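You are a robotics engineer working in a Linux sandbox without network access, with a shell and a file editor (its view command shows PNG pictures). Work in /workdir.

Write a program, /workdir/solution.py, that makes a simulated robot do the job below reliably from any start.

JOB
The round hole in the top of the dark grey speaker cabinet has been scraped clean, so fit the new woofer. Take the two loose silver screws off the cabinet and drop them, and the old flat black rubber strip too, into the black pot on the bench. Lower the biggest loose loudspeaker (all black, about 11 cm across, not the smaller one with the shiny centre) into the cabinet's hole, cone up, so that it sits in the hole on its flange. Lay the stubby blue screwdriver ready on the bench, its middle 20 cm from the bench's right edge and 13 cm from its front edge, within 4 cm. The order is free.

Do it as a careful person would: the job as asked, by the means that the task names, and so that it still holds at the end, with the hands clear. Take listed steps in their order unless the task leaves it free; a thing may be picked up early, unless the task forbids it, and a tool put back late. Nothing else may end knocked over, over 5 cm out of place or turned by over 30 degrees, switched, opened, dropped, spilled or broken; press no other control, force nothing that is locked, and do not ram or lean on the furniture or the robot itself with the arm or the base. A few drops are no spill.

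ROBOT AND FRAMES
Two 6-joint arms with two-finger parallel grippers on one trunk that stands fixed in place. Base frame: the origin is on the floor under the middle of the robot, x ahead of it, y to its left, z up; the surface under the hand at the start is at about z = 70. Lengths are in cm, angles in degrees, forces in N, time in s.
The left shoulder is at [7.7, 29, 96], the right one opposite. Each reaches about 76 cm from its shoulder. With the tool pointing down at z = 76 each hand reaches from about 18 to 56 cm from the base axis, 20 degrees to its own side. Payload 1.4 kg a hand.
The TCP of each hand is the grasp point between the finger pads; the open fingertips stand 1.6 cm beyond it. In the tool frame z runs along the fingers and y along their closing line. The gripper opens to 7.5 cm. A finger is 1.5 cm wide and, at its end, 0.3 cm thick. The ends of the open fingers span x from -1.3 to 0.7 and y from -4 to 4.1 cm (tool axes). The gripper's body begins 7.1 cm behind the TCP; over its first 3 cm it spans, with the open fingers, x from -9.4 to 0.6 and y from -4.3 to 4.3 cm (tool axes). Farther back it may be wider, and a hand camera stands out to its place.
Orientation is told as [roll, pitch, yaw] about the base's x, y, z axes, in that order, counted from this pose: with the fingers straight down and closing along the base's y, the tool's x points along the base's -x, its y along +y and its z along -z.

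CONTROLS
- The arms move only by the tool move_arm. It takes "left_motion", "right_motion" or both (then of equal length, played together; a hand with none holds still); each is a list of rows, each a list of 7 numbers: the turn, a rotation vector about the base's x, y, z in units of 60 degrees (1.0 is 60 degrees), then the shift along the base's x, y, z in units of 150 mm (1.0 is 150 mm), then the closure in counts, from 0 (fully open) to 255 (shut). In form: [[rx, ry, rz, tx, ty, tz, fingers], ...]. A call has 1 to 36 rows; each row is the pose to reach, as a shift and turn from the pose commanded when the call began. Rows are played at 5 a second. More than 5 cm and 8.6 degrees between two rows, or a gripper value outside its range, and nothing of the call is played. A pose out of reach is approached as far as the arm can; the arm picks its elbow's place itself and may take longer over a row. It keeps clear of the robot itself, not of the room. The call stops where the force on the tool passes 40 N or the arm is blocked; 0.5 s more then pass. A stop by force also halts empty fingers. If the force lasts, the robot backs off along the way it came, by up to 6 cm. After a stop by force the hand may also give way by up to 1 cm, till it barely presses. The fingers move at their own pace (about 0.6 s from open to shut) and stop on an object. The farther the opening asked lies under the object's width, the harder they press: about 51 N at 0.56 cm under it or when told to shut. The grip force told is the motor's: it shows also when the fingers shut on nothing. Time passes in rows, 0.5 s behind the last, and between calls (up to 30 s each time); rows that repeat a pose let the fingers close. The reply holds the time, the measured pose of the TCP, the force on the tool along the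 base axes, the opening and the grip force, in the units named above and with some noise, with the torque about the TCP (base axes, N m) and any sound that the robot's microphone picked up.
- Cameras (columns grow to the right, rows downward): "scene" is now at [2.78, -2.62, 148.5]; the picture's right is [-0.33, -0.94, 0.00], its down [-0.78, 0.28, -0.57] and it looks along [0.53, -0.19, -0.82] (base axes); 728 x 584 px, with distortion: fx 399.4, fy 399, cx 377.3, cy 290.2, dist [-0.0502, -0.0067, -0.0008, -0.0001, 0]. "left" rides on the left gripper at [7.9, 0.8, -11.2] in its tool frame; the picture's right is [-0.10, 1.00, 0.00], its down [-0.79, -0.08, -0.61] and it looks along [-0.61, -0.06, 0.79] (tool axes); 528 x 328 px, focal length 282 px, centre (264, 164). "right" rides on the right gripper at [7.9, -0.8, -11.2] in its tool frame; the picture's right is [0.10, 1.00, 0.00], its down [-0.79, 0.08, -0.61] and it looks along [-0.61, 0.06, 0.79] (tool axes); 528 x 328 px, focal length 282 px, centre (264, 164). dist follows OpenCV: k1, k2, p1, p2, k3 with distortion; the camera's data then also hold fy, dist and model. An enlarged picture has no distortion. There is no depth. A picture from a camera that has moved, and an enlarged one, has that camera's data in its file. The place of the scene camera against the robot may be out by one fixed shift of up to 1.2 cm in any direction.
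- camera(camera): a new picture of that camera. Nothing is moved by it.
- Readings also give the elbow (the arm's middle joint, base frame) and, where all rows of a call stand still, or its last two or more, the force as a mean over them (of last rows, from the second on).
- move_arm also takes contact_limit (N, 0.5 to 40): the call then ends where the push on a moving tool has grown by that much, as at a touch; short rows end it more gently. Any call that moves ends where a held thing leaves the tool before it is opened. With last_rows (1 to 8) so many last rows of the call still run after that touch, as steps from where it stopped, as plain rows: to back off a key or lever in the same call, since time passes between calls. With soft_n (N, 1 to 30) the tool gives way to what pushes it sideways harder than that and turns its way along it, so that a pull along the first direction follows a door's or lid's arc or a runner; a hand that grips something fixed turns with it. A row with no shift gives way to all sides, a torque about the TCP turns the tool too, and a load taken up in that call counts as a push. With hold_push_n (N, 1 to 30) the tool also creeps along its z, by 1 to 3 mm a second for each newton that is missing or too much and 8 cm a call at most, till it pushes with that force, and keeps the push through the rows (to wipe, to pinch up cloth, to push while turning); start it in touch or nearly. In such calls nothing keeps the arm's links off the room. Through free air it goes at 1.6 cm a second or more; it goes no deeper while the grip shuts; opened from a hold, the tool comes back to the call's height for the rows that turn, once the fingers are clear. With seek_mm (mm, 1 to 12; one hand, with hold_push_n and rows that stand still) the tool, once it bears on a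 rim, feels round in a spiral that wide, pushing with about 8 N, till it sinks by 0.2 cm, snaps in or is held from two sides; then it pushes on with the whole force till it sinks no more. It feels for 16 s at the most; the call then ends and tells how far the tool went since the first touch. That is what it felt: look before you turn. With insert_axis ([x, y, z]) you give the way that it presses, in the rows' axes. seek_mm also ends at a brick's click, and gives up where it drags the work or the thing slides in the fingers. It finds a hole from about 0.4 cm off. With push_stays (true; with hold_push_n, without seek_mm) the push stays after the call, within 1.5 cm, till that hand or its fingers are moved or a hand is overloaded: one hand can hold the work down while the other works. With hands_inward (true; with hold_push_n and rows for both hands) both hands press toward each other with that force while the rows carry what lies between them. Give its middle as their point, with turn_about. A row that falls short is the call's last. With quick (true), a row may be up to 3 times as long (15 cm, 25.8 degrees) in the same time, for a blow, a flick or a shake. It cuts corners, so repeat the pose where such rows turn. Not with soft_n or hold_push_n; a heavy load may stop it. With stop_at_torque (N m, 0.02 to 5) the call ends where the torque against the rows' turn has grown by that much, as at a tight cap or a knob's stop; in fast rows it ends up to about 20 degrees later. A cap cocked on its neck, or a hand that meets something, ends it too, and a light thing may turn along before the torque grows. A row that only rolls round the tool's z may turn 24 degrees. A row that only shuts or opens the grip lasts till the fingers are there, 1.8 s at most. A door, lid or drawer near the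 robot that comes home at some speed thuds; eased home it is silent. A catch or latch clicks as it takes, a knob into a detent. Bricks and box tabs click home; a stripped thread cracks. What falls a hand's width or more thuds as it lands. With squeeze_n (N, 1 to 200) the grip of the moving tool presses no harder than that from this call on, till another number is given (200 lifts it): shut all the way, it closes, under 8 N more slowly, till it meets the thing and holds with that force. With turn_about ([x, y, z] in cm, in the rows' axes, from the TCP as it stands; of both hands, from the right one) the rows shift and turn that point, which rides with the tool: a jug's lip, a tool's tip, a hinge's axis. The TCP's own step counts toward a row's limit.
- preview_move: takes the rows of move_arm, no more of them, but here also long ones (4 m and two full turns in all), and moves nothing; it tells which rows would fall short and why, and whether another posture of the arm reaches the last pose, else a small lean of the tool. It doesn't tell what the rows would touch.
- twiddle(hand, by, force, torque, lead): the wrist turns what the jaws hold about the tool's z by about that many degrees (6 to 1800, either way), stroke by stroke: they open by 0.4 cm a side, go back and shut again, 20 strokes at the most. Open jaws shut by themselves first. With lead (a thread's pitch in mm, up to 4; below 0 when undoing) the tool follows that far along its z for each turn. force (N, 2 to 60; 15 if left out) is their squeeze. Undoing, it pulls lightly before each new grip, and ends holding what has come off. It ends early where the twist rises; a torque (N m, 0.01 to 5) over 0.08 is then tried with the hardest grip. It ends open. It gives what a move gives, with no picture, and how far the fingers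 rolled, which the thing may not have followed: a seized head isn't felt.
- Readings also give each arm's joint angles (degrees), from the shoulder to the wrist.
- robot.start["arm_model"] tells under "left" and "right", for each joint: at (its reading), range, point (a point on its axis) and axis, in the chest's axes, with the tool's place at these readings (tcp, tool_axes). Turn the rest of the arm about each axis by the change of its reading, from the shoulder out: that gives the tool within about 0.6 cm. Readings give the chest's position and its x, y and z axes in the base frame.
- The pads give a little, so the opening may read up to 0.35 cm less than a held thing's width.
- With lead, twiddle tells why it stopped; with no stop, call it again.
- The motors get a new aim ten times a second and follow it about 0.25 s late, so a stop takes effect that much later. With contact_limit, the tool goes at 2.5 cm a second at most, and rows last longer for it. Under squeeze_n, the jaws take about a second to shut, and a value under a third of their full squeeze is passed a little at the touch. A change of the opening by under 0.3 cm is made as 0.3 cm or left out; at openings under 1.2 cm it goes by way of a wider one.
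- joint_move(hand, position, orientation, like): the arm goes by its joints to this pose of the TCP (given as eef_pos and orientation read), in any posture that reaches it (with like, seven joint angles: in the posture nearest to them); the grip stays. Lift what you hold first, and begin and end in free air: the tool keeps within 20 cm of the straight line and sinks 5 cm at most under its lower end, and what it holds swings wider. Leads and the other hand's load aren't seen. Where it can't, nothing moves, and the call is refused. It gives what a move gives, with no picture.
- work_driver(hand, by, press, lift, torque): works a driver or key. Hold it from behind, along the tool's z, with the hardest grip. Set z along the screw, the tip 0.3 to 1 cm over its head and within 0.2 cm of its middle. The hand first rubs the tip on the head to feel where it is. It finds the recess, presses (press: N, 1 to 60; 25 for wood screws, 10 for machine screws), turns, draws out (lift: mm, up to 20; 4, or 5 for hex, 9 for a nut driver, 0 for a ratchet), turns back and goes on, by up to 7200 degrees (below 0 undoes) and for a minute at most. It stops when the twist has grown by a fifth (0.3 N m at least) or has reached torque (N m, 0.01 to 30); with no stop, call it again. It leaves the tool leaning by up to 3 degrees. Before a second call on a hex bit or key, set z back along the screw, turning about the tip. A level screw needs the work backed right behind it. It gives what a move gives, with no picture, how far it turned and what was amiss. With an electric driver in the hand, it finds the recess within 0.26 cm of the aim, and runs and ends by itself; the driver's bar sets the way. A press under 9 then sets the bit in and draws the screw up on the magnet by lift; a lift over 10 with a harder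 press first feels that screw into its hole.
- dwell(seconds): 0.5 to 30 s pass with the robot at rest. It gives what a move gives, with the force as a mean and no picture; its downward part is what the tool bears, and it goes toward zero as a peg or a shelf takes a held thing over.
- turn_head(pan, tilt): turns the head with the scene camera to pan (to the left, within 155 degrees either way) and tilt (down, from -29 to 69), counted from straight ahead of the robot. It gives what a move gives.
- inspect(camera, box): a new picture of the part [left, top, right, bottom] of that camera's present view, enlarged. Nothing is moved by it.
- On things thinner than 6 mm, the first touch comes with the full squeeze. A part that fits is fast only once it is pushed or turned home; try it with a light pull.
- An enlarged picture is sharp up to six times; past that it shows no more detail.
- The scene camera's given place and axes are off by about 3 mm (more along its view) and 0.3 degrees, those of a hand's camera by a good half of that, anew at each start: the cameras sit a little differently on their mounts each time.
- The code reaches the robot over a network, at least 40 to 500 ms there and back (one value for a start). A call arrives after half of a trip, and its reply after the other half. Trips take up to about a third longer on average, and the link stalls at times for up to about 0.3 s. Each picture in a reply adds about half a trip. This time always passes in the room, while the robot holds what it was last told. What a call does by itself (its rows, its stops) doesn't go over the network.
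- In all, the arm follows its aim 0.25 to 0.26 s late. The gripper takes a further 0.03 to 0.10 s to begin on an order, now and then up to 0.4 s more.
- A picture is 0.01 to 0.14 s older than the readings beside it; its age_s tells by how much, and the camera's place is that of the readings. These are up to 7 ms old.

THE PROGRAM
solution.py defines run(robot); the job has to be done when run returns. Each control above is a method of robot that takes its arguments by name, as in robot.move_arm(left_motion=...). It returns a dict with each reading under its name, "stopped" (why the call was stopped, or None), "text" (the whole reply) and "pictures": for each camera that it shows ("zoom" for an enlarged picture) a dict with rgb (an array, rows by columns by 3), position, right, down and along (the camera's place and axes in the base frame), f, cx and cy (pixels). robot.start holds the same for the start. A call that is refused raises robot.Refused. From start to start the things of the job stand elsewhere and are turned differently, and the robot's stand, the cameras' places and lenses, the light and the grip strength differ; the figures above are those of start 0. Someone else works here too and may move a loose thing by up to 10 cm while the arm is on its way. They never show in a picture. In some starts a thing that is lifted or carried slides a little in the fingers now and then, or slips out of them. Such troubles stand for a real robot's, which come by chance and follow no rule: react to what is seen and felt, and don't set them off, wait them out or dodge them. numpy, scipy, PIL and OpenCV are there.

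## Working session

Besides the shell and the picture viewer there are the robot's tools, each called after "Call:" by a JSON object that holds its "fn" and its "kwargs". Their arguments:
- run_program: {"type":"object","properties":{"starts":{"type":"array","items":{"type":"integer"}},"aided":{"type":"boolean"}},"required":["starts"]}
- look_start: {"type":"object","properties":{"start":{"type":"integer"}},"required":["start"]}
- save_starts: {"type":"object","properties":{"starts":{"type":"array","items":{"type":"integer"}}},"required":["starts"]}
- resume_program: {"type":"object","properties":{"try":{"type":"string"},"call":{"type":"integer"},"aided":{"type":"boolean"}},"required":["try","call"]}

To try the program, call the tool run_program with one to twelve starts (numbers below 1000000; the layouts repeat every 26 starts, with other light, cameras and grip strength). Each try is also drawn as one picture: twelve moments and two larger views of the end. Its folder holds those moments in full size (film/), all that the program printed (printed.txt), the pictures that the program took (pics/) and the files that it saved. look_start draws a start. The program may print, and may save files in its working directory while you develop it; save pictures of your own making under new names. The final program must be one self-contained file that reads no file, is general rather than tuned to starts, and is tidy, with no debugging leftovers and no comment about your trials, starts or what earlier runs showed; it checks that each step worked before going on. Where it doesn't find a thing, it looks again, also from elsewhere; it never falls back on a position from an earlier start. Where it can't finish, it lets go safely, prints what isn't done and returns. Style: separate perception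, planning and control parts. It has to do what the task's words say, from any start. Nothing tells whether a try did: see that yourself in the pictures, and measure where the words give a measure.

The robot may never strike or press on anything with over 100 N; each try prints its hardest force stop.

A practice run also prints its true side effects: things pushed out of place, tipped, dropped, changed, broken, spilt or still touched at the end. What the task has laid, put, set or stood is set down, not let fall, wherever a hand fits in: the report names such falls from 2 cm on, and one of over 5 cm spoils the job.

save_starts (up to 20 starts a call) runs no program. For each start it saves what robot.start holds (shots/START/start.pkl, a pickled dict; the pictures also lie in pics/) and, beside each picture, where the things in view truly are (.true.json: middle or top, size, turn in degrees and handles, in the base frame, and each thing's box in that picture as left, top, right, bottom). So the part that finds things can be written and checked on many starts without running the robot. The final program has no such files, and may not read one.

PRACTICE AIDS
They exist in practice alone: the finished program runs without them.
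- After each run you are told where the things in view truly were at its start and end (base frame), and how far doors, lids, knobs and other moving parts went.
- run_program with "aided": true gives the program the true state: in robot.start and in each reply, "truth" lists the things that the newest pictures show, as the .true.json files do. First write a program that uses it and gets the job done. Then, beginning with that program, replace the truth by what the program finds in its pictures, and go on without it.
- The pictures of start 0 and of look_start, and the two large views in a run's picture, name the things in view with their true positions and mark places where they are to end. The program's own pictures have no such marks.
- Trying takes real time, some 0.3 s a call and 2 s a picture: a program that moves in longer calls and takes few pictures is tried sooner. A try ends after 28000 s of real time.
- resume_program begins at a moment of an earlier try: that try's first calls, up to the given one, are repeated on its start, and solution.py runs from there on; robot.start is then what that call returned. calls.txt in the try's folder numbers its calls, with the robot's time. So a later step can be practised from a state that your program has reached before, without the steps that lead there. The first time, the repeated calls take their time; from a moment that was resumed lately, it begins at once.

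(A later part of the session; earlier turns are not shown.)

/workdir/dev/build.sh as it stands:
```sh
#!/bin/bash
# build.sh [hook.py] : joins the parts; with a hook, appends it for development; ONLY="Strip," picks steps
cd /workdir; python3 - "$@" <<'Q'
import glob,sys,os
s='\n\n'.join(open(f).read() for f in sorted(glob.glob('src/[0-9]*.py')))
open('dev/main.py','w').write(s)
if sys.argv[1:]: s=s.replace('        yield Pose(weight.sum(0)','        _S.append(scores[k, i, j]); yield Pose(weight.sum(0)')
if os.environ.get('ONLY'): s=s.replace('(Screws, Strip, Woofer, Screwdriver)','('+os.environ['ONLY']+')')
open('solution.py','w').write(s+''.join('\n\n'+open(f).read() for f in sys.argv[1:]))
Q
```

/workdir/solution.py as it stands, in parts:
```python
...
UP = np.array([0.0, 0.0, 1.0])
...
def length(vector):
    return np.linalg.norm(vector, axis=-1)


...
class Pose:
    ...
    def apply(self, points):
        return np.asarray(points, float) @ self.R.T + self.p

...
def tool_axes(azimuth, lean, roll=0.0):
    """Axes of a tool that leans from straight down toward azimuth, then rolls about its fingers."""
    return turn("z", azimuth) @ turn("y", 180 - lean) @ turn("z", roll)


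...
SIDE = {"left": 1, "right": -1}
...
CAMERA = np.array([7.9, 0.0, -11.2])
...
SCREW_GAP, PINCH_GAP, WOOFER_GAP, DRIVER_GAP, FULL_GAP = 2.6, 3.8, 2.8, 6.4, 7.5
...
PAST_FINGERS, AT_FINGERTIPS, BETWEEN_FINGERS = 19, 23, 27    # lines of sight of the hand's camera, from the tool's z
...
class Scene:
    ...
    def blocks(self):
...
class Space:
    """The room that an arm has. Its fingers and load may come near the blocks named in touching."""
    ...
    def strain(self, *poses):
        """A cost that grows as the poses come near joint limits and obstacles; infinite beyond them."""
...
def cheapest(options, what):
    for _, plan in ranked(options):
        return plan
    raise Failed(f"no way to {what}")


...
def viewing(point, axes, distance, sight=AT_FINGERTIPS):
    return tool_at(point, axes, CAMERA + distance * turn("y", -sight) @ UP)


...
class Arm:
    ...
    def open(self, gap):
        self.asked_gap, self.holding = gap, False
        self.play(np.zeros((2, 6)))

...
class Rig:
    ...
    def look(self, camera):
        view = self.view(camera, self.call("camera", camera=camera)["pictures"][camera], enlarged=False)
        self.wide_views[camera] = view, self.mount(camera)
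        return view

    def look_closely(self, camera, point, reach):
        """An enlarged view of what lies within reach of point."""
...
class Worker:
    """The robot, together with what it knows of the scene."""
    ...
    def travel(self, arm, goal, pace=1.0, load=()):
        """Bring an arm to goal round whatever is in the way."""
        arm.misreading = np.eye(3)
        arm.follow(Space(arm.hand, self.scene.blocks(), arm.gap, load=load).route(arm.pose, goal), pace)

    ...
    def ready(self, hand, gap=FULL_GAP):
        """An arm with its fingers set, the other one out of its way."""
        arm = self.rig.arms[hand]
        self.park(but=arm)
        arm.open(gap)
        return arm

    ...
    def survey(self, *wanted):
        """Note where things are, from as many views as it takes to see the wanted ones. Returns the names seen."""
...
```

```bash
cd /workdir && cmp solution.py dev/final_v3.py && echo same
cat > dev/x14.py <<'E'
def run(robot):
    global camera_shift
    from PIL import Image
    camera_shift=lambda *a:np.zeros(3)
    robot.start['pictures']={h:robot.camera(camera=h)['pictures'][h] for h in SIDE}
    w=Worker(robot); w.survey('pot'); sc=w.scene; pot=sc.poses['pot']
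    def options():
        for hand,az,lean,d in product(SIDE,range(0,360,15),(27,20,12),(24,28)):
            pose=viewing(pot.p,tool_axes(az,lean),d,BETWEEN_FINGERS)
            for L in (lean,-lean):
                pose=viewing(pot.p,tool_axes(az,L),d,BETWEEN_FINGERS)
                off=length((pose.apply(CAMERA)-pot.p)[:2])
                yield Space(hand,sc.blocks(),FULL_GAP).strain(pose)+off,(hand,pose)
    hand,pose=cheapest(options(),'look')
    w.travel(w.ready(hand),pose)
    w.rig.look(hand)
    v=w.rig.look_closely(hand,pot.p-6*UP,7.5)
    Image.fromarray(v.rgb.clip(0,255).astype(np.uint8)).save('potlook.png')
    for t in w.rig.readings.get('truth') or []:
        if any(k in t['name'] for k in ('screw','strip','pot')): print(t['name'],t.get('centre'))
E
dev/build.sh dev/x14.py; for s in 424 425 426 427 428 429 430 431 432 433 448 449; do echo -n "$s: "; tail -1 runs/066_start$s/calls.txt | cut -c1-100; done
```

```text
same
424: 153 327.9 s inspect
425: 177 406.8 s move_arm
426: 158 369.5 s inspect
427: 176 388.4 s inspect
428: 160 381.1 s inspect
429: 158 380.5 s inspect
430: 241 539.0 s move_arm
431: 288 622.4 s inspect
432: 168 384.2 s move_arm
433: 166 366.1 s inspect
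448: 254 672.5 s inspect
449: 181 423.6 s move_arm
```

Call:
{"fn": "resume_program", "kwargs": {"try": "066_start426", "call": 158, "aided": true}}

```text
start 426: the program crashed; ended at 370 s after 3 calls; force stops 0; side effects: none; picture: runs/067_start426/film.png
truly, at the start (base frame, cm): black rubber strip middle [41.8, 10.2, 70.1], turned -11.0 degrees; new four-inch woofer middle [43.6, -3.3, 72.4], turned 57.0 degrees; round woofer hole top [68.8, -8.7, 82.3], turned -54.0 degrees; stubby screwdriver middle [47.8, -19.7, 71.6], turned 109.0 degrees; repair bench top top [61.5, 34.8, 70.0], turned -90.0 degrees; iron socket switch middle [27.2, -10.0, 61.1], turned to -12.0 degrees (shut -12.0, open 12.0); radio tone knob middle [64.1, 45.6, 80.6], turned to 0.0 degrees (shut 0.0, open 270.0); radio tuning knob middle [64.1, 43.3, 80.6], turned to 0.0 degrees (shut 0.0, open 270.0); low black pot middle [50.4, 23.3, 74.3], turned 105.0 degrees; radio volume knob middle [64.1, 41.0, 80.6], turned to 0.0 degrees (shut 0.0, open 270.0); pink repair ticket middle [59.0, -3.8, 70.1], its own corners [[60.1, -0.2, 70.0], [55.3, -3.8, 70.0], [57.9, -7.4, 70.0], [62.7, -3.9, 70.0]], 100% lying open
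truly, at the end (base frame, cm): black rubber strip middle [50.9, 23.3, 70.9], turned -4.0 degrees; new four-inch woofer middle [68.4, -8.5, 84.8], turned 64.0 degrees; stubby screwdriver middle [39.4, -6.8, 71.6], turned 98.0 degrees; repair bench top top [61.5, 34.8, 70.0], turned -90.0 degrees
truly, parts that move: iron socket switch turns from -12 (shut) to 12 (open) degrees: -12 at the start, -12 to -12 on the way, -12 at the end; radio tone knob turns from 0 (shut) to 270 (open) degrees: 0 at the start, 0 to 0 on the way, 0 at the end; radio tuning knob turns from 0 (shut) to 270 (open) degrees: 0 at the start, 0 to 0 on the way, 0 at the end; radio volume knob turns from 0 (shut) to 270 (open) degrees: 0 at the start, 0 to 0 on the way, 0 at the end; right bench drawer slides from 0 (shut) to 280 (open) mm: 0 at the start, 0 to 0 on the way, 0 at the end
Traceback (most recent call last):
  File "solution.py", line 1814, in run
    w=Worker(robot); w.survey('pot'); sc=w.scene; pot=sc.poses['pot']
                     ~~~~~~~~^^^^^^^
  File "solution.py", line 1361, in survey
    seen |= {name for name in ("pot", "cabinet") if name not in seen and self.note(name, view)}
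                                                                         ~~~~~~~~~^^^^^^^^^^^^
  File "solution.py", line 1373, in note
    pose = find_ring(view, POT, POT_RING, AHEAD, 60)
  File "solution.py", line 533, in find_ring
    for rough in match(view, pattern, Pose.level(at_height(near.p, pattern.z + rise), near.yaw), reach):
                 ~~~~~^^^^^^^^^^^^^^^^^^^^^^^^^^^^^^^^^^^^^^^^^^^^^^^^^^^^^^^^^^^^^^^^^^^^^^^^^^^^^^^^^
  File "solution.py", line 416, in match
    _S.append(scores[k, i, j]); yield Pose(weight.sum(0) @ points[close], frame.R @ turn("z", yaws[k] + weight.sum(1) @ turns))
    ^^
NameError: name '_S' is not defined
```

```bash
cd /workdir && (cat dev/final_v3.py; echo; echo; cat dev/x14.py) > solution.py
```

```text
(no output)
```

Call:
{"fn": "resume_program", "kwargs": {"try": "066_start426", "call": 158, "aided": true}}

```text
start 426: the program ran to its end; ended at 379 s after 7 calls; force stops 0; side effects: none; picture: runs/068_start426/film.png
truly, at the start (base frame, cm): black rubber strip middle [41.8, 10.2, 70.1], turned -11.0 degrees; new four-inch woofer middle [43.6, -3.3, 72.4], turned 57.0 degrees; round woofer hole top [68.8, -8.7, 82.3], turned -54.0 degrees; stubby screwdriver middle [47.8, -19.7, 71.6], turned 109.0 degrees; repair bench top top [61.5, 34.8, 70.0], turned -90.0 degrees; iron socket switch middle [27.2, -10.0, 61.1], turned to -12.0 degrees (shut -12.0, open 12.0); radio tone knob middle [64.1, 45.6, 80.6], turned to 0.0 degrees (shut 0.0, open 270.0); radio tuning knob middle [64.1, 43.3, 80.6], turned to 0.0 degrees (shut 0.0, open 270.0); low black pot middle [50.4, 23.3, 74.3], turned 105.0 degrees; radio volume knob middle [64.1, 41.0, 80.6], turned to 0.0 degrees (shut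 0.0, open 270.0); pink repair ticket middle [59.0, -3.8, 70.1], its own corners [[60.1, -0.2, 70.0], [55.3, -3.8, 70.0], [57.9, -7.4, 70.0], [62.7, -3.9, 70.0]], 100% lying open
truly, at the end (base frame, cm): black rubber strip middle [50.9, 23.3, 70.9], turned -4.0 degrees; black pot top [50.4, 23.3, 70.4], turned 105.0 degrees; old screw middle [49.3, 22.5, 70.6], turned 73.0 degrees; new four-inch woofer middle [68.4, -8.5, 84.8], turned 64.0 degrees; stubby screwdriver middle [39.4, -6.8, 71.6], turned 98.0 degrees; low black pot middle [50.4, 23.3, 74.3], turned 105.0 degrees; amplifier board middle [65.6, 29.7, 76.6], turned -90.0 degrees; terminal tag middle [66.4, 21.8, 75.1], turned -40.0 degrees; radio volume knob middle [64.1, 41.0, 80.6], turned to 0.0 degrees (shut 0.0, open 270.0); three-inch woofer middle [69.9, 24.4, 76.7], turned -78.0 degrees; radio tuning knob middle [64.1, 43.3, 80.6], turned to 0.0 degrees (shut 0.0, open 270.0); blue amplifier lead middle [70.1, 30.9, 75.4]; radio tone knob middle [64.1, 45.6, 80.6], turned to 0.0 degrees (shut 0.0, open 270.0); short cream wire middle [70.9, 20.1, 75.1], turned -90.0 degrees; square speaker box middle [70.5, 25.3, 72.6], turned -90.0 degrees; small transformer middle [76.8, 29.2, 76.3], turned -132.0 degrees
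truly, parts that move: iron socket switch turns from -12 (shut) to 12 (open) degrees: -12 at the start, -12 to -12 on the way, -12 at the end; radio tone knob turns from 0 (shut) to 270 (open) degrees: 0 at the start, 0 to 0 on the way, 0 at the end; radio tuning knob turns from 0 (shut) to 270 (open) degrees: 0 at the start, 0 to 0 on the way, 0 at the end; radio volume knob turns from 0 (shut) to 270 (open) degrees: 0 at the start, 0 to 0 on the way, 0 at the end; right bench drawer slides from 0 (shut) to 280 (open) mm: 0 at the start, 0 to 0 on the way, 0 at the end
black rubber strip [50.9, 23.3, 70.9]
black pot None
old screw [49.3, 22.5, 70.6]
stubby screwdriver [39.4, -6.8, 71.6]
low black pot [50.4, 23.3, 74.3]
```

```bash
cd /workdir && ls runs/068_start426 runs/068_start426/pics
```

```text
runs/068_start426:
calls.txt
film
film.png
pics
potlook.png
printed.txt
solution.py

runs/068_start426/pics:
193_zoom.json
193_zoom.png
194_left.json
194_left.png
195_right.json
195_right.png
196_scene.json
196_scene.png
199_left.json
199_left.png
200_zoom.json
200_zoom.png
```

View /workdir/runs/068_start426/potlook.png

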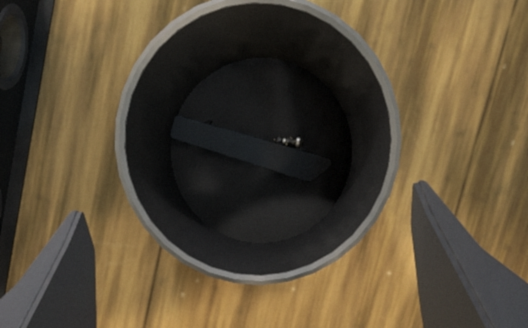

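```bash
cd /workdir && head -3 runs/066_start426/calls.txt; for s in 424 425 426 427 428 429 430 431 432 433 448 449; do echo -n "$s: "; awk '$1<=110 && $4!="move_arm"{printf "%s%s ", $1, substr($4,1,1)}' runs/066_start$s/calls.txt; echo; done; ls runs/066_start426/pics/*.png | xargs -n1 basename | tr '\n' ' ' | cut -c1-1500
```

```text
1 6.4 s move_arm
2 11.7 s move_arm
3 12.9 s turn_head
424: 3t 4c 5i 6i 7i 8i 9i 12c 13i 15c 16i 29c 31c 36c 37i 38i 39i 40i 41i 44i 46c 47i 56c 59c 64c 65i 66i 67i 68i 69i 70c 71i 72i 73i 74i 77c 87c 89c 94c 95i 96i 97i 98i 99c 100i 101i 102i 103i 106i 
425: 3t 4c 5i 6i 7i 8i 9i 12c 13i 15c 16i 27c 29c 34c 35i 36i 37i 38i 39i 42i 44c 45i 56c 58c 63c 64i 65i 66i 67i 68i 69c 70i 71i 72i 73i 77c 89c 91c 96c 97i 98i 99i 100i 101c 102i 103i 104i 105i 108i 
426: 3t 4c 5i 6i 7i 8i 9i 12c 13i 15c 16i 25c 28c 33c 34i 35i 36i 37i 38i 41i 47c 48i 58c 61c 66c 67i 68i 69i 70i 71i 72c 73i 74i 75i 76i 79c 90c 92c 97c 98i 99i 100i 101i 102c 103i 104i 105i 106i 109i 
427: 3t 4c 5i 6i 7i 8i 9i 12c 13i 15c 16i 26c 28c 33t 34c 35i 36i 37i 38i 39i 42i 45c 46i 54c 56c 61c 62i 63i 64i 65i 66i 67c 68i 69i 70i 71i 74c 84c 86c 91c 92i 93i 94i 95i 96c 97i 98i 99i 100i 103i 
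428: 3t 4c 5i 6i 7i 8i 9i 12c 13i 15c 16i 29c 32c 37t 38c 39i 40i 41i 42i 43i 46i 49c 50i 57c 60c 65c 66i 67i 68i 69i 70i 71c 72i 73i 74i 75i 78c 89c 91c 96c 97i 98i 99i 100i 101c 102i 103i 104i 105i 108c 109i 
429: 3t 4c 5i 6i 7i 8i 9i 12c 13i 15c 16i 28c 30c 35t 36c 37i 38i 39i 40i 41i 44i 46c 47i 57c 59c 64c 65i 66i 67i 68i 69i 70c 71i 72i 73i 74i 78c 89c 91c 96c 97i 98i 99i 100c 101i 102i 103i 104i 108i 
430: 3t 4c 5i 6i 7i 8i 9i 12c 13i 15c 16i 28c 30c 35c 36i 37i 38i 39i 40i 43i 45c 46i 59c 61c 66c 67i 68i 69i 70i 71i 72c 73i 74i 75i 76i 80c 92c 93i 94i 95i 96i 100c 
431: 3t 4c 5i 6i 7i 8i 9i 12c 13i 15c 16i 28c 31c 36c 37i 38i 39i 40i 41i 44i 47c 48i 56c 59c 64c 65i 66i 67i 68i 69i 70c 71i 72i 73i 74i 77c 87c 89c 94c 95i 96i 97i 98i 99c 100i 101i 102i 103i 106i 
432: 3t 4c 5i 6i 7i 8i 9i 12c 13i 15c 16i 24c 26c 31c 32i 33i 34i 35i 36i 39i 41c 42i 52c 54c 59c 60i 61i 62i 63i 64i 65c 66i 67i 68i 69i 72c 82c 84c 89c 90i 91i 92i 93i 94c 95i 96i 97i 98i 101c 102i 110i 
433: 3t 4c 5i 6i 7i 8i 9i 12c 13i 15c 16i 23c 25c 30c 31i 32i 33i 34i 35i 38i 40c 41i 53c 56c 61c 62i 63i 64i 65i 66i 67c 68i 69i 70i 71i 74c 84c 85i 86i 87i 88i 91c 101c 103c 108c 109i 110i 
448: 3t 4c 5i 6i 7i 8i 9i 12c 13i 15c 16i 27c 29c 34t 35c 36i 37i 38i 39i 40i 43i 45c 46i 56c 58c 63c 64i 65i 66i 67i 68i 69c 70i 71i 72i 73i 76c 86c 87i 88i 89i 90i 93c 104c 105i 106i 107i 108i 
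449: 3t 4c 5i 6i 7i 8i 9i 12c 13i 15c 16i 24c 26c 31c 32i 33i 34i 35i 36i 37i 40i 42c 43i 52c 54c 59c 60i 61i 62i 63i 64i 65c 66i 67i 68i 69i 70t 71c 72i 73i 74t 75c 79c 80i 85c 95c 97c 102t 103c 104i 105i 106i 107c 108i 109i 110i 
000_left.png 000_right.png 000_scene.png 006_scene.png 007_zoom.png 008_zoom.png 009_zoom.png 010_zoom.png 011_zoom.png 016_left.png 017_zoom.png 019_left.png 020_zoom.png 032_left.png 035_left.png 042_scene.png 043_zoom.png 044_zoom.png 045_zoom.png 046_zoom.png 047_zoom.png 052_zoom.png 059_left.png 060_zoom.png 073_left.png 077_left.png 083_scene.png 084_zoom.png 085_zoom.png 086_zoom.png 087_zoom.png 088_zoom.png 089_scene.png 090_zoom.png 091_zoom.png 092_zoom.png 093_zoom.png 097_left.png 110_left.png 112_left.png 119_scene.png 120_zoom.png 121_zoom.png 122_zoom.png 123_zoom.png 124_scene.png 125_zoom.png 126_zoom.png 127_zoom.png 128_zoom.png 132_zoom.png 143_zoom.png 158_zoom.png 159_scene.png 160_zoom.png 161_zoom.png 162_zoom.png 167_right.png 187_scene.png 188_zoom.png 
```

Call:
{"fn": "resume_program", "kwargs": {"try": "066_start426", "call": 66}}

```text
start 426: the program ran to its end; ended at 145 s after 11 calls; force stops 0; side effects: none; picture: runs/069_start426/film.png
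truly, at the start (base frame, cm): black rubber strip middle [41.8, 10.2, 70.1], turned -11.0 degrees; new four-inch woofer middle [43.6, -3.3, 72.4], turned 57.0 degrees; round woofer hole top [68.8, -8.7, 82.3], turned -54.0 degrees; stubby screwdriver middle [47.8, -19.7, 71.6], turned 109.0 degrees; repair bench top top [61.5, 34.8, 70.0], turned -90.0 degrees; iron socket switch middle [27.2, -10.0, 61.1], turned to -12.0 degrees (shut -12.0, open 12.0); radio tone knob middle [64.1, 45.6, 80.6], turned to 0.0 degrees (shut 0.0, open 270.0); radio tuning knob middle [64.1, 43.3, 80.6], turned to 0.0 degrees (shut 0.0, open 270.0); low black pot middle [50.4, 23.3, 74.3], turned 105.0 degrees; radio volume knob middle [64.1, 41.0, 80.6], turned to 0.0 degrees (shut 0.0, open 270.0); pink repair ticket middle [59.0, -3.8, 70.1], its own corners [[60.1, -0.2, 70.0], [55.3, -3.8, 70.0], [57.9, -7.4, 70.0], [62.7, -3.9, 70.0]], 100% lying open
truly, at the end (base frame, cm): black rubber strip middle [41.8, 10.2, 70.1], turned -11.0 degrees; black pot top [50.4, 23.3, 70.4], turned 105.0 degrees; old screw middle [49.3, 22.5, 70.6], turned 71.0 degrees; old screw middle [52.8, 23.0, 70.6], turned 31.0 degrees; new four-inch woofer middle [43.6, -3.3, 72.4], turned 57.0 degrees; round woofer hole top [68.8, -8.7, 82.3], turned -54.0 degrees; stubby screwdriver middle [47.8, -19.7, 71.6], turned 109.0 degrees; low black pot middle [50.4, 23.3, 74.3], turned 105.0 degrees; amplifier board middle [65.6, 29.7, 76.6], turned -90.0 degrees; terminal tag middle [66.4, 21.8, 75.1], turned -40.0 degrees; radio volume knob middle [64.1, 41.0, 80.6], turned to 0.0 degrees (shut 0.0, open 270.0); three-inch woofer middle [69.9, 24.4, 76.7], turned -78.0 degrees; radio tuning knob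 middle [64.1, 43.3, 80.6], turned to 0.0 degrees (shut 0.0, open 270.0); blue amplifier lead middle [70.1, 30.9, 75.4]; radio tone knob middle [64.1, 45.6, 80.6], turned to 0.0 degrees (shut 0.0, open 270.0); short cream wire middle [70.9, 20.1, 75.1], turned -90.0 degrees
truly, parts that move: iron socket switch turns from -12 (shut) to 12 (open) degrees: -12 at the start, -12 to -12 on the way, -12 at the end; radio tone knob turns from 0 (shut) to 270 (open) degrees: 0 at the start, 0 to 0 on the way, 0 at the end; radio tuning knob turns from 0 (shut) to 270 (open) degrees: 0 at the start, 0 to 0 on the way, 0 at the end; radio volume knob turns from 0 (shut) to 270 (open) degrees: 0 at the start, 0 to 0 on the way, 0 at the end; right bench drawer slides from 0 (shut) to 280 (open) mm: 0 at the start, 0 to 0 on the way, 0 at the end
```

Call:
{"fn": "resume_program", "kwargs": {"try": "066_start424", "call": 64}}

```text
start 424: the program ran to its end; ended at 134 s after 11 calls; force stops 0; side effects: none; picture: runs/070_start424/film.png
truly, at the start (base frame, cm): black rubber strip middle [30.6, 18.1, 70.1], turned 1.0 degrees; new four-inch woofer middle [33.1, -2.9, 72.4], turned -45.0 degrees; round woofer hole top [68.8, -3.7, 82.3], turned -54.0 degrees; stubby screwdriver middle [49.2, -13.0, 71.6], turned 25.0 degrees; repair bench top top [61.5, 39.8, 70.0], turned -90.0 degrees; low black pot middle [46.7, 29.3, 74.3], turned 10.0 degrees; iron socket switch middle [27.2, -5.0, 61.1], turned to -12.0 degrees (shut -12.0, open 12.0); right bench drawer middle [42.5, 23.0, 59.7], slid to 0.0 (shut 0.0, open 28.0)
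truly, at the end (base frame, cm): black rubber strip middle [30.6, 18.1, 70.1], turned 1.0 degrees; black pot top [46.7, 29.3, 70.4], turned 10.0 degrees; old screw middle [47.1, 29.0, 70.6], turned 64.0 degrees; old screw middle [48.3, 28.1, 70.6], turned 39.0 degrees; new four-inch woofer middle [33.1, -2.9, 72.4], turned -45.0 degrees; round woofer hole top [68.8, -3.7, 82.3], turned -54.0 degrees; stubby screwdriver middle [49.2, -13.0, 71.6], turned 25.0 degrees; repair bench top top [61.5, 39.8, 70.0], turned -90.0 degrees; low black pot middle [46.7, 29.3, 74.3], turned 10.0 degrees; amplifier board middle [65.6, 34.7, 76.6], turned -90.0 degrees; terminal tag middle [66.4, 26.8, 75.1], turned -40.0 degrees; radio volume knob middle [64.1, 46.0, 80.6], turned to 0.0 degrees (shut 0.0, open 270.0); three-inch woofer middle [69.9, 29.4, 76.7], turned -78.0 degrees; short cream wire middle [70.9, 25.1, 75.1], turned -90.0 degrees; square speaker box middle [70.5, 30.3, 72.6], turned -90.0 degrees; right bench drawer middle [42.5, 23.0, 59.7], slid to 0.0 (shut 0.0, open 28.0)
truly, parts that move: iron socket switch turns from -12 (shut) to 12 (open) degrees: -12 at the start, -12 to -12 on the way, -12 at the end; right bench drawer slides from 0 (shut) to 280 (open) mm: 0 at the start, 0 to 0 on the way, 0 at the end; radio tuning knob turns from 0 (shut) to 270 (open) degrees: 0 at the start, 0 to 0 on the way, 0 at the end; radio tone knob turns from 0 (shut) to 270 (open) degrees: 0 at the start, 0 to 0 on the way, 0 at the end; radio mode slider slides from 0 (shut) to 12 (open) mm: 0 at the start, 0 to 0 on the way, 0 at the end; radio volume knob turns from 0 (shut) to 270 (open) degrees: 0 at the start, 0 to 0 on the way, 0 at the end
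```

Call:
{"fn": "resume_program", "kwargs": {"try": "066_start427", "call": 61}}

```text
start 427: the program ran to its end; ended at 131 s after 12 calls; force stops 0; side effects: none; picture: runs/071_start427/film.png
truly, at the start (base frame, cm): black rubber strip middle [38.3, 21.2, 70.1], turned -88.0 degrees; new four-inch woofer middle [34.0, -12.2, 72.4], turned 89.0 degrees; stubby screwdriver middle [47.2, -12.6, 71.6], turned 28.0 degrees; repair bench top top [61.5, 39.8, 70.0], turned -90.0 degrees; iron socket switch middle [27.2, -5.0, 61.1], turned to -12.0 degrees (shut -12.0, open 12.0); low black pot middle [47.2, 23.3, 74.3], turned 35.0 degrees; radio volume knob middle [64.1, 46.0, 80.6], turned to 0.0 degrees (shut 0.0, open 270.0); radio tuning knob middle [64.1, 48.3, 80.6], turned to 0.0 degrees (shut 0.0, open 270.0); radio tone knob middle [64.1, 50.6, 80.6], turned to 0.0 degrees (shut 0.0, open 270.0)
truly, at the end (base frame, cm): black rubber strip middle [38.3, 21.2, 70.1], turned -88.0 degrees; black pot top [47.2, 23.3, 70.4], turned 35.0 degrees; old screw middle [43.5, 23.8, 70.6], turned 110.0 degrees; old screw middle [45.5, 24.0, 70.6], turned -147.0 degrees; new four-inch woofer middle [34.0, -12.2, 72.4], turned 89.0 degrees; round woofer hole top [68.8, -3.7, 82.3], turned -54.0 degrees; stubby screwdriver middle [47.2, -12.6, 71.6], turned 28.0 degrees; repair bench top top [61.5, 39.8, 70.0], turned -90.0 degrees; low black pot middle [47.2, 23.3, 74.3], turned 35.0 degrees; terminal tag middle [66.4, 26.8, 75.1], turned -40.0 degrees; amplifier board middle [65.6, 34.7, 76.6], turned -90.0 degrees; three-inch woofer middle [69.9, 29.4, 76.7], turned -78.0 degrees; short cream wire middle [70.9, 25.1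, 75.1], turned -90.0 degrees; square speaker box middle [70.5, 30.3, 72.6], turned -90.0 degrees; right bench drawer middle [42.5, 23.0, 59.7], slid to 0.0 (shut 0.0, open 28.0); black speaker wire middle [70.9, 10.8, 72.4]
truly, parts that move: iron socket switch turns from -12 (shut) to 12 (open) degrees: -12 at the start, -12 to -12 on the way, -12 at the end; radio volume knob turns from 0 (shut) to 270 (open) degrees: 0 at the start, 0 to 0 on the way, 0 at the end; radio tuning knob turns from 0 (shut) to 270 (open) degrees: 0 at the start, 0 to 0 on the way, 0 at the end; radio tone knob turns from 0 (shut) to 270 (open) degrees: 0 at the start, 0 to 0 on the way, 0 at the end; right bench drawer slides from 0 (shut) to 280 (open) mm: 0 at the start, 0 to 0 on the way, 0 at the end
```

Call:
{"fn": "resume_program", "kwargs": {"try": "066_start428", "call": 65}}

```text
start 428: the program ran to its end; ended at 156 s after 12 calls; force stops 0; side effects: none; picture: runs/072_start428/film.png
truly, at the start (base frame, cm): black rubber strip middle [33.9, 19.9, 70.1], turned 128.0 degrees; new four-inch woofer middle [45.3, 0.0, 72.4], turned 92.0 degrees; stubby screwdriver middle [46.7, -21.1, 71.6], turned -169.0 degrees; repair bench top top [61.5, 34.8, 70.0], turned -90.0 degrees; low black pot middle [51.0, 19.1, 74.3], turned 17.0 degrees; iron socket switch middle [27.2, -10.0, 61.1], turned to -12.0 degrees (shut -12.0, open 12.0)
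truly, at the end (base frame, cm): black rubber strip middle [33.9, 19.9, 70.1], turned 128.0 degrees; black pot top [51.0, 19.1, 70.4], turned 17.0 degrees; old screw middle [51.6, 18.4, 70.6], turned -19.0 degrees; old screw middle [53.9, 20.2, 71.1], turned -96.0 degrees; new four-inch woofer middle [45.3, 0.0, 72.4], turned 92.0 degrees; round woofer hole top [68.8, -8.7, 82.3], turned -54.0 degrees; stubby screwdriver middle [46.7, -21.1, 71.6], turned -169.0 degrees; low black pot middle [51.0, 19.1, 74.3], turned 17.0 degrees; terminal tag middle [66.4, 21.8, 75.1], turned -40.0 degrees; amplifier board middle [65.6, 29.7, 76.6], turned -90.0 degrees; three-inch woofer middle [69.9, 24.4, 76.7], turned -78.0 degrees; short cream wire middle [70.9, 20.1, 75.1], turned -90.0 degrees; square speaker box middle [70.5, 25.3, 72.6], turned -90.0 degrees; right bench drawer middle [42.5, 18.0, 59.7], slid to 0.0 (shut 0.0, open 28.0); small transformer middle [76.8, 29.3, 76.3], turned -132.0 degrees; black speaker wire middle [70.9, 5.8, 72.4]
truly, parts that move: iron socket switch turns from -12 (shut) to 12 (open) degrees: -12 at the start, -12 to -12 on the way, -12 at the end; right bench drawer slides from 0 (shut) to 280 (open) mm: 0 at the start, 0 to 0 on the way, 0 at the end; radio volume knob turns from 0 (shut) to 270 (open) degrees: 0 at the start, 0 to 0 on the way, 0 at the end; radio tuning knob turns from 0 (shut) to 270 (open) degrees: 0 at the start, 0 to 0 on the way, 0 at the end; radio tone knob turns from 0 (shut) to 270 (open) degrees: 0 at the start, 0 to 0 on the way, 0 at the end
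```

Call:
{"fn": "resume_program", "kwargs": {"try": "066_start429", "call": 64}}

```text
start 429: the program ran to its end; ended at 163 s after 13 calls; force stops 0; side effects: none; picture: runs/073_start429/film.png
truly, at the start (base frame, cm): black rubber strip middle [38.0, 2.1, 70.1], turned 58.0 degrees; black pot top [43.7, 13.0, 70.4], turned -11.0 degrees; new four-inch woofer middle [32.2, -17.1, 72.4], turned -124.0 degrees; round woofer hole top [68.8, -8.7, 82.3], turned -54.0 degrees; stubby screwdriver middle [46.5, -17.8, 71.6], turned -143.0 degrees; repair bench top top [61.5, 34.8, 70.0], turned -90.0 degrees; low black pot middle [43.7, 13.0, 74.3], turned -11.0 degrees; iron socket switch middle [27.2, -10.0, 61.1], turned to -12.0 degrees (shut -12.0, open 12.0); pink repair ticket middle [59.0, -3.8, 70.1], its own corners [[60.1, -0.2, 70.0], [55.3, -3.8, 70.0], [57.9, -7.4, 70.0], [62.7, -3.9, 70.0]], 100% lying open
truly, at the end (base frame, cm): black rubber strip middle [38.0, 2.1, 70.1], turned 58.0 degrees; black pot top [43.7, 13.0, 70.4], turned -11.0 degrees; old screw middle [47.3, 15.0, 70.7], turned -149.0 degrees; old screw middle [44.9, 12.0, 70.6], turned -167.0 degrees; new four-inch woofer middle [32.2, -17.1, 72.4], turned -124.0 degrees; round woofer hole top [68.8, -8.7, 82.3], turned -54.0 degrees; stubby screwdriver middle [46.5, -17.8, 71.6], turned -143.0 degrees; low black pot middle [43.7, 13.0, 74.3], turned -11.0 degrees; pink repair ticket middle [59.0, -3.8, 70.1], its own corners [[60.1, -0.2, 70.0], [55.3, -3.8, 70.0], [57.9, -7.4, 70.0], [62.7, -3.9, 70.0]], 100% lying open; right bench drawer middle [42.5, 18.0, 59.7], slid to 0.0 (shut 0.0, open 28.0); amplifier board middle [65.6, 29.7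, 76.6], turned -90.0 degrees; three-inch woofer middle [69.9, 24.4, 76.7], turned -78.0 degrees; black speaker wire middle [70.9, 5.8, 72.4]; red speaker wire middle [70.9, 5.4, 72.3]; subwoofer cabinet middle [70.7, -7.3, 80.8], turned -54.0 degrees; square speaker box middle [70.5, 25.3, 72.6], turned -90.0 degrees
truly, parts that move: iron socket switch turns from -12 (shut) to 12 (open) degrees: -12 at the start, -12 to -12 on the way, -12 at the end; right bench drawer slides from 0 (shut) to 280 (open) mm: 0 at the start, 0 to 0 on the way, 0 at the end; radio volume knob turns from 0 (shut) to 270 (open) degrees: 0 at the start, 0 to 0 on the way, 0 at the end; radio tuning knob turns from 0 (shut) to 270 (open) degrees: 0 at the start, 0 to 0 on the way, 0 at the end; radio tone knob turns from 0 (shut) to 270 (open) degrees: 0 at the start, 0 to 0 on the way, 0 at the end; left bench drawer slides from 0 (shut) to 280 (open) mm: 0 at the start, 0 to 0 on the way, 0 at the end
```

Call:
{"fn": "resume_program", "kwargs": {"try": "066_start430", "call": 66}}

```text
start 430: the program ran to its end; ended at 145 s after 11 calls; force stops 0; side effects: none; picture: runs/074_start430/film.png
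truly, at the start (base frame, cm): black rubber strip middle [35.2, 8.6, 70.1], turned 80.0 degrees; new four-inch woofer middle [26.8, -14.6, 72.4], turned -9.0 degrees; round woofer hole top [63.8, -8.7, 82.3], turned -54.0 degrees; stubby screwdriver middle [43.2, -20.1, 71.6], turned -72.0 degrees; repair bench top top [56.5, 34.8, 70.0], turned -90.0 degrees; low black pot middle [46.7, 23.4, 74.3], turned 87.0 degrees; pink repair ticket middle [54.0, -3.8, 70.1], its own corners [[55.1, -0.2, 70.0], [50.3, -3.8, 70.0], [52.9, -7.4, 70.0], [57.7, -3.9, 70.0]], 100% lying open; iron socket switch middle [22.2, -10.0, 61.1], turned to -12.0 degrees (shut -12.0, open 12.0); subwoofer cabinet middle [65.7, -7.3, 80.8], turned -54.0 degrees; right bench drawer middle [37.5, 18.0, 59.7], slid to 0.0 (shut 0.0, open 28.0)
truly, at the end (base frame, cm): black rubber strip middle [35.2, 8.6, 70.1], turned 80.0 degrees; black pot top [46.7, 23.4, 70.4], turned 87.0 degrees; old screw middle [46.5, 24.7, 70.6], turned -141.0 degrees; old screw middle [48.6, 22.7, 70.6], turned -64.0 degrees; new four-inch woofer middle [26.8, -14.6, 72.4], turned -9.0 degrees; round woofer hole top [63.8, -8.7, 82.3], turned -54.0 degrees; stubby screwdriver middle [43.2, -20.1, 71.6], turned -72.0 degrees; low black pot middle [46.7, 23.4, 74.3], turned 87.0 degrees; amplifier board middle [60.6, 29.7, 76.6], turned -90.0 degrees; terminal tag middle [61.4, 21.8, 75.1], turned -40.0 degrees; three-inch woofer middle [64.9, 24.4, 76.7], turned -78.0 degrees; blue amplifier lead middle [65.1, 30.9, 75.4]; short cream wire middle [65.9, 20.1, 75.1], turned -90.0 degrees; square speaker box middle [65.5, 25.3, 72.6], turned -90.0 degrees; small transformer middle [71.8, 29.2, 76.3], turned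 -132.0 degrees; red crocodile clip middle [73.2, 25.4, 75.3], turned 118.0 degrees
truly, parts that move: iron socket switch turns from -12 (shut) to 12 (open) degrees: -12 at the start, -12 to -12 on the way, -12 at the end; right bench drawer slides from 0 (shut) to 280 (open) mm: 0 at the start, 0 to 0 on the way, 0 at the end; radio volume knob turns from 0 (shut) to 270 (open) degrees: 0 at the start, 0 to 0 on the way, 0 at the end; radio tone knob turns from 0 (shut) to 270 (open) degrees: 0 at the start, 0 to 0 on the way, 0 at the end; radio mode slider slides from 0 (shut) to 12 (open) mm: 0 at the start, 0 to 0 on the way, 0 at the end; radio tuning knob turns from 0 (shut) to 270 (open) degrees: 0 at the start, 0 to 0 on the way, 0 at the end
```

Call:
{"fn": "resume_program", "kwargs": {"try": "066_start431", "call": 64}}

```text
start 431: the program ran to its end; ended at 144 s after 12 calls; force stops 0; side effects: none; picture: runs/075_start431/film.png
truly, at the start (base frame, cm): black rubber strip middle [39.9, 12.9, 70.1], turned 117.0 degrees; new four-inch woofer middle [45.0, -0.3, 72.4], turned 18.0 degrees; stubby screwdriver middle [45.9, -13.9, 71.6], turned -87.0 degrees; repair bench top top [61.5, 39.8, 70.0], turned -90.0 degrees; low black pot middle [54.0, 23.1, 74.3], turned -150.0 degrees; iron socket switch middle [27.2, -5.0, 61.1], turned to -12.0 degrees (shut -12.0, open 12.0); pink repair ticket middle [59.0, 1.2, 70.1], its own corners [[60.1, 4.8, 70.0], [55.3, 1.2, 70.0], [57.9, -2.4, 70.0], [62.7, 1.1, 70.0]], 100% lying open; right bench drawer middle [42.5, 23.0, 59.7], slid to 0.0 (shut 0.0, open 28.0)
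truly, at the end (base frame, cm): black rubber strip middle [39.9, 12.9, 70.1], turned 117.0 degrees; black pot top [54.0, 23.1, 70.4], turned -150.0 degrees; old screw middle [54.9, 20.4, 71.1], turned 114.0 degrees; old screw middle [54.7, 20.9, 70.7], turned 5.0 degrees; new four-inch woofer middle [45.0, -0.3, 72.4], turned 18.0 degrees; round woofer hole top [68.8, -3.7, 82.3], turned -54.0 degrees; stubby screwdriver middle [45.9, -13.9, 71.6], turned -87.0 degrees; low black pot middle [54.0, 23.1, 74.3], turned -150.0 degrees; short cream wire middle [70.9, 25.1, 75.1], turned -90.0 degrees; square speaker box middle [70.5, 30.3, 72.6], turned -90.0 degrees; black speaker wire middle [70.9, 10.8, 72.4]; red speaker wire middle [70.9, 10.4, 72.3]; pink repair ticket middle [59.0, 1.2, 70.1], its own corners [[60.1, 4.8, 70.0], [55.3, 1.2, 70.0], [57.9, -2.4, 70.0], [62.7, 1.1, 70.0]], 100% lying open; right bench drawer middle [42.5, 23.0, 59.7], slid to 0.0 (shut 0.0, open 28.0); subwoofer cabinet middle [70.7, -2.3, 80.8], turned -54.0 degrees; round lamp plate middle [84.9, 32.7, 76.8], turned -90.0 degrees
truly, parts that move: iron socket switch turns from -12 (shut) to 12 (open) degrees: -12 at the start, -12 to -12 on the way, -12 at the end; right bench drawer slides from 0 (shut) to 280 (open) mm: 0 at the start, 0 to 0 on the way, 0 at the end; radio volume knob turns from 0 (shut) to 270 (open) degrees: 0 at the start, 0 to 0 on the way, 0 at the end; radio tuning knob turns from 0 (shut) to 270 (open) degrees: 0 at the start, 0 to 0 on the way, 0 at the end; radio tone knob turns from 0 (shut) to 270 (open) degrees: 0 at the start, 0 to 0 on the way, 0 at the end; left bench drawer slides from 0 (shut) to 280 (open) mm: 0 at the start, 0 to 0 on the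 way, 0 at the end
```

Call:
{"fn": "resume_program", "kwargs": {"try": "066_start432", "call": 59}}

```text
start 432: the program ran to its end; ended at 140 s after 11 calls; force stops 0; side effects: none; picture: runs/076_start432/film.png
truly, at the start (base frame, cm): black rubber strip middle [31.3, 19.2, 70.1], turned -64.0 degrees; black pot top [44.4, 13.8, 70.4], turned -77.0 degrees; new four-inch woofer middle [35.0, -7.1, 72.4], turned -165.0 degrees; round woofer hole top [58.8, -8.7, 82.3], turned -54.0 degrees; stubby screwdriver middle [36.3, -18.2, 71.6], turned -178.0 degrees; repair bench top top [51.5, 34.8, 70.0], turned -90.0 degrees; low black pot middle [44.4, 13.8, 74.3], turned -77.0 degrees; subwoofer cabinet middle [60.7, -7.3, 80.8], turned -54.0 degrees; terminal tag middle [56.4, 21.8, 75.1], turned -40.0 degrees; pink repair ticket middle [49.0, -3.8, 70.1], its own corners [[50.1, -0.2, 70.0], [45.3, -3.8, 70.0], [47.9, -7.4, 70.0], [52.7, -3.9, 70.0]], 100% lying open; amplifier board middle [55.6, 29.7, 76.6], turned -90.0 degrees; three-inch woofer middle [59.9, 24.4, 76.7], turned -78.0 degrees; short cream wire middle [60.9, 20.1, 75.1], turned -90.0 degrees; radio volume knob middle [54.1, 41.0, 80.6], turned to 0.0 degrees (shut 0.0, open 270.0); black speaker wire middle [60.9, 5.8, 72.4]; red speaker wire middle [60.9, 5.4, 72.3]
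truly, at the end (base frame, cm): black rubber strip middle [31.3, 19.2, 70.1], turned -64.0 degrees; black pot top [44.4, 13.8, 70.4], turned -77.0 degrees; old screw middle [47.4, 16.4, 70.6], turned 175.0 degrees; old screw middle [42.7, 13.9, 71.1], turned -71.0 degrees; new four-inch woofer middle [35.0, -7.1, 72.4], turned -165.0 degrees; round woofer hole top [58.8, -8.7, 82.3], turned -54.0 degrees; stubby screwdriver middle [36.3, -18.2, 71.6], turned -178.0 degrees; repair bench top top [51.5, 34.8, 70.0], turned -90.0 degrees; low black pot middle [44.4, 13.8, 74.3], turned -77.0 degrees; terminal tag middle [56.4, 21.8, 75.1], turned -40.0 degrees; three-inch woofer middle [59.9, 24.4, 76.7], turned -78.0 degrees; amplifier board middle [55.6, 29.7, 76.6], turned -90.0 degrees; black speaker wire middle [60.9, 5.8, 72.4]; red speaker wire middle [60.9, 5.4, 72.3]; square speaker box middle [60.5, 25.3, 72.6], turned -90.0 degrees; pink repair ticket middle [49.0, -3.8, 70.1], its own corners [[50.1, -0.2, 70.0], [45.3, -3.8, 70.0], [47.9, -7.4, 70.0], [52.7, -3.9, 70.0]], 100% lying open
truly, parts that move: radio volume knob turns from 0 (shut) to 270 (open) degrees: 0 at the start, 0 to 0 on the way, 0 at the end
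```

Call:
{"fn": "resume_program", "kwargs": {"try": "066_start433", "call": 61}}

```text
start 433: the program ran to its end; ended at 141 s after 12 calls; force stops 0; side effects: none; picture: runs/077_start433/film.png
truly, at the start (base frame, cm): black rubber strip middle [38.3, 22.8, 70.1], turned -24.0 degrees; black pot top [45.9, 11.5, 70.4], turned 87.0 degrees; new four-inch woofer middle [32.4, 8.4, 72.4], turned -173.0 degrees; round woofer hole top [68.8, -3.7, 82.3], turned -54.0 degrees; stubby screwdriver middle [46.0, -12.2, 71.6], turned 76.0 degrees; repair bench top top [61.5, 39.8, 70.0], turned -90.0 degrees; iron socket switch middle [27.2, -5.0, 61.1], turned to -12.0 degrees (shut -12.0, open 12.0); low black pot middle [45.9, 11.5, 74.3], turned 87.0 degrees; radio tuning knob middle [64.1, 48.3, 80.6], turned to 0.0 degrees (shut 0.0, open 270.0); radio volume knob middle [64.1, 46.0, 80.6], turned to 0.0 degrees (shut 0.0, open 270.0); radio tone knob middle [64.1, 50.6, 80.6], turned to 0.0 degrees (shut 0.0, open 270.0)
truly, at the end (base frame, cm): black rubber strip middle [38.3, 22.8, 70.1], turned -24.0 degrees; black pot top [45.9, 11.5, 70.4], turned 87.0 degrees; old screw middle [44.7, 13.2, 70.6], turned -34.0 degrees; old screw middle [43.4, 11.4, 70.6], turned 86.0 degrees; new four-inch woofer middle [32.4, 8.4, 72.4], turned -173.0 degrees; round woofer hole top [68.8, -3.7, 82.3], turned -54.0 degrees; stubby screwdriver middle [46.0, -12.2, 71.6], turned 76.0 degrees; low black pot middle [45.9, 11.5, 74.3], turned 87.0 degrees; pink repair ticket middle [59.0, 1.2, 70.1], its own corners [[60.1, 4.8, 70.0], [55.3, 1.2, 70.0], [57.9, -2.4, 70.0], [62.7, 1.1, 70.0]], 100% lying open; subwoofer cabinet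 middle [70.7, -2.3, 80.8], turned -54.0 degrees; right bench drawer middle [42.5, 23.0, 59.7], slid to 0.0 (shut 0.0, open 28.0); three-inch woofer middle [69.9, 29.4, 76.7], turned -78.0 degrees; amplifier board middle [65.6, 34.7, 76.6], turned -90.0 degrees; square speaker box middle [70.5, 30.3, 72.6], turned -90.0 degrees; iron socket switch middle [27.2, -5.0, 61.1], turned to -12.0 degrees (shut -12.0, open 12.0); small transformer middle [76.8, 34.2, 76.3], turned -132.0 degrees
truly, parts that move: iron socket switch turns from -12 (shut) to 12 (open) degrees: -12 at the start, -12 to -12 on the way, -12 at the end; radio tuning knob turns from 0 (shut) to 270 (open) degrees: 0 at the start, 0 to 0 on the way, 0 at the end; radio volume knob turns from 0 (shut) to 270 (open) degrees: 0 at the start, 0 to 0 on the way, 0 at the end; radio tone knob turns from 0 (shut) to 270 (open) degrees: 0 at the start, 0 to 0 on the way, 0 at the end; right bench drawer slides from 0 (shut) to 280 (open) mm: 0 at the start, 0 to 0 on the way, 0 at the end
```

Call:
{"fn": "resume_program", "kwargs": {"try": "066_start448", "call": 63}}

```text
start 448: the program ran to its end; ended at 156 s after 12 calls; force stops 0; side effects: none; picture: runs/078_start448/film.png
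truly, at the start (base frame, cm): black rubber strip middle [28.2, 12.8, 70.1], turned -51.0 degrees; new four-inch woofer middle [38.5, 9.6, 72.4], turned 93.0 degrees; stubby screwdriver middle [48.9, -8.8, 71.6], turned -50.0 degrees; repair bench top top [61.5, 44.8, 70.0], turned -90.0 degrees; low black pot middle [47.7, 26.8, 74.3], turned 158.0 degrees; iron socket switch middle [27.2, 0.0, 61.1], turned to -12.0 degrees (shut -12.0, open 12.0); right bench drawer middle [42.5, 28.0, 59.7], slid to 0.0 (shut 0.0, open 28.0)
truly, at the end (base frame, cm): black rubber strip middle [28.2, 12.8, 70.1], turned -51.0 degrees; black pot top [47.7, 26.8, 70.4], turned 158.0 degrees; old screw middle [45.6, 25.4, 71.1], turned 167.0 degrees; old screw middle [48.2, 23.5, 70.6], turned 172.0 degrees; new four-inch woofer middle [38.5, 9.6, 72.4], turned 93.0 degrees; round woofer hole top [68.8, 1.3, 82.3], turned -54.0 degrees; stubby screwdriver middle [48.9, -8.8, 71.6], turned -50.0 degrees; repair bench top top [61.5, 44.8, 70.0], turned -90.0 degrees; low black pot middle [47.7, 26.8, 74.3], turned 158.0 degrees; terminal tag middle [66.4, 31.8, 75.1], turned -40.0 degrees; amplifier board middle [65.6, 39.7, 76.6], turned -90.0 degrees; three-inch woofer middle [69.9, 34.4, 76.7], turned -78.0 degrees; short cream wire middle [70.9, 30.1, 75.1], turned -90.0 degrees; radio volume knob middle [64.1, 51.0, 80.6], turned to 0.0 degrees (shut 0.0, open 270.0); square speaker box middle [70.5, 35.3, 72.6], turned -90.0 degrees; right bench drawer middle [42.5, 28.0, 59.7], slid to 0.0 (shut 0.0, open 28.0)
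truly, parts that move: iron socket switch turns from -12 (shut) to 12 (open) degrees: -12 at the start, -12 to -12 on the way, -12 at the end; right bench drawer slides from 0 (shut) to 280 (open) mm: 0 at the start, 0 to 0 on the way, 0 at the end; radio volume knob turns from 0 (shut) to 270 (open) degrees: 0 at the start, 0 to 0 on the way, 0 at the end; radio tone knob turns from 0 (shut) to 270 (open) degrees: 0 at the start, 0 to 0 on the way, 0 at the end; radio tuning knob turns from 0 (shut) to 270 (open) degrees: 0 at the start, 0 to 0 on the way, 0 at the end
```

Call:
{"fn": "resume_program", "kwargs": {"try": "066_start449", "call": 59}}

```text
start 449: the program ran to its end; ended at 146 s after 13 calls; force stops 0; side effects: none; picture: runs/079_start449/film.png
truly, at the start (base frame, cm): black rubber strip middle [22.7, 11.7, 70.1], turned -10.0 degrees; black pot top [37.7, 17.5, 70.4], turned 36.0 degrees; new four-inch woofer middle [28.0, -6.1, 72.4], turned -91.0 degrees; round woofer hole top [58.8, -8.7, 82.3], turned -54.0 degrees; stubby screwdriver middle [38.5, -18.1, 71.6], turned -27.0 degrees; repair bench top top [51.5, 34.8, 70.0], turned -90.0 degrees; low black pot middle [37.7, 17.5, 74.3], turned 36.0 degrees; pink repair ticket middle [49.0, -3.8, 70.1], its own corners [[50.1, -0.2, 70.0], [45.3, -3.8, 70.0], [47.9, -7.4, 70.0], [52.7, -3.9, 70.0]], 100% lying open; subwoofer cabinet middle [60.7, -7.3, 80.8], turned -54.0 degrees; terminal tag middle [56.4, 21.8, 75.1], turned -40.0 degrees; amplifier board middle [55.6, 29.7, 76.6], turned -90.0 degrees; three-inch woofer middle [59.9, 24.4, 76.7], turned -78.0 degrees
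truly, at the end (base frame, cm): black rubber strip middle [22.7, 11.7, 70.1], turned -10.0 degrees; black pot top [37.7, 17.5, 70.4], turned 36.0 degrees; old screw middle [40.2, 17.8, 70.6], turned 0.0 degrees; old screw middle [38.7, 16.3, 70.6], turned -80.0 degrees; new four-inch woofer middle [28.0, -6.1, 72.4], turned -91.0 degrees; round woofer hole top [58.8, -8.7, 82.3], turned -54.0 degrees; stubby screwdriver middle [38.5, -18.1, 71.6], turned -27.0 degrees; low black pot middle [37.7, 17.5, 74.3], turned 36.0 degrees; amplifier board middle [55.6, 29.7, 76.6], turned -90.0 degrees; three-inch woofer middle [59.9, 24.4, 76.7], turned -78.0 degrees; square speaker box middle [60.5, 25.3, 72.6], turned -90.0 degrees; radio volume knob middle [54.1, 41.0, 80.6], turned to 0.0 degrees (shut 0.0, open 270.0); pink repair ticket middle [49.0, -3.8, 70.1], its own corners [[50.1, -0.2, 70.0], [45.3, -3.8, 70.0], [47.9, -7.4, 70.0], [52.7, -3.9, 70.0]], 100% lying open; black speaker wire middle [60.9, 5.8, 72.4]; red speaker wire middle [60.9, 5.4, 72.3]; radio tuning knob middle [54.1, 43.3, 80.6], turned to 0.0 degrees (shut 0.0, open 270.0)
truly, parts that move: radio volume knob turns from 0 (shut) to 270 (open) degrees: 0 at the start, 0 to 0 on the way, 0 at the end; radio tuning knob turns from 0 (shut) to 270 (open) degrees: 0 at the start, 0 to 0 on the way, 0 at the end; radio tone knob turns from 0 (shut) to 270 (open) degrees: 0 at the start, 0 to 0 on the way, 0 at the end; radio mode slider slides from 0 (shut) to 12 (open) mm: 0 at the start, 0 to 0 on the way, 0 at the end
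```

```bash
cd /workdir && cp dev/final_v3.py solution.py && cmp solution.py dev/final_v3.py && echo restored && python3 - <<'Q'
import glob
from PIL import Image, ImageDraw
fs=sorted(f for f in glob.glob('runs/0[67]*/potlook.png') if not f.startswith('runs/068'))
W,H=396,328
m=Image.new('RGB',(W*4,H*3))
for i,f in enumerate(fs):
    im=Image.open(f).crop((66,0,462,328)); ImageDraw.Draw(im).text((4,4),f.split('/')[1],fill=(255,0,0))
    m.paste(im,(W*(i%4),H*(i//4)))
m.save('dev/potlooks.png'); print(fs)
Q
```

```text
restored
['runs/069_start426/potlook.png', 'runs/070_start424/potlook.png', 'runs/071_start427/potlook.png', 'runs/072_start428/potlook.png', 'runs/073_start429/potlook.png', 'runs/074_start430/potlook.png', 'runs/075_start431/potlook.png', 'runs/076_start432/potlook.png', 'runs/077_start433/potlook.png', 'runs/078_start448/potlook.png', 'runs/079_start449/potlook.png']
```

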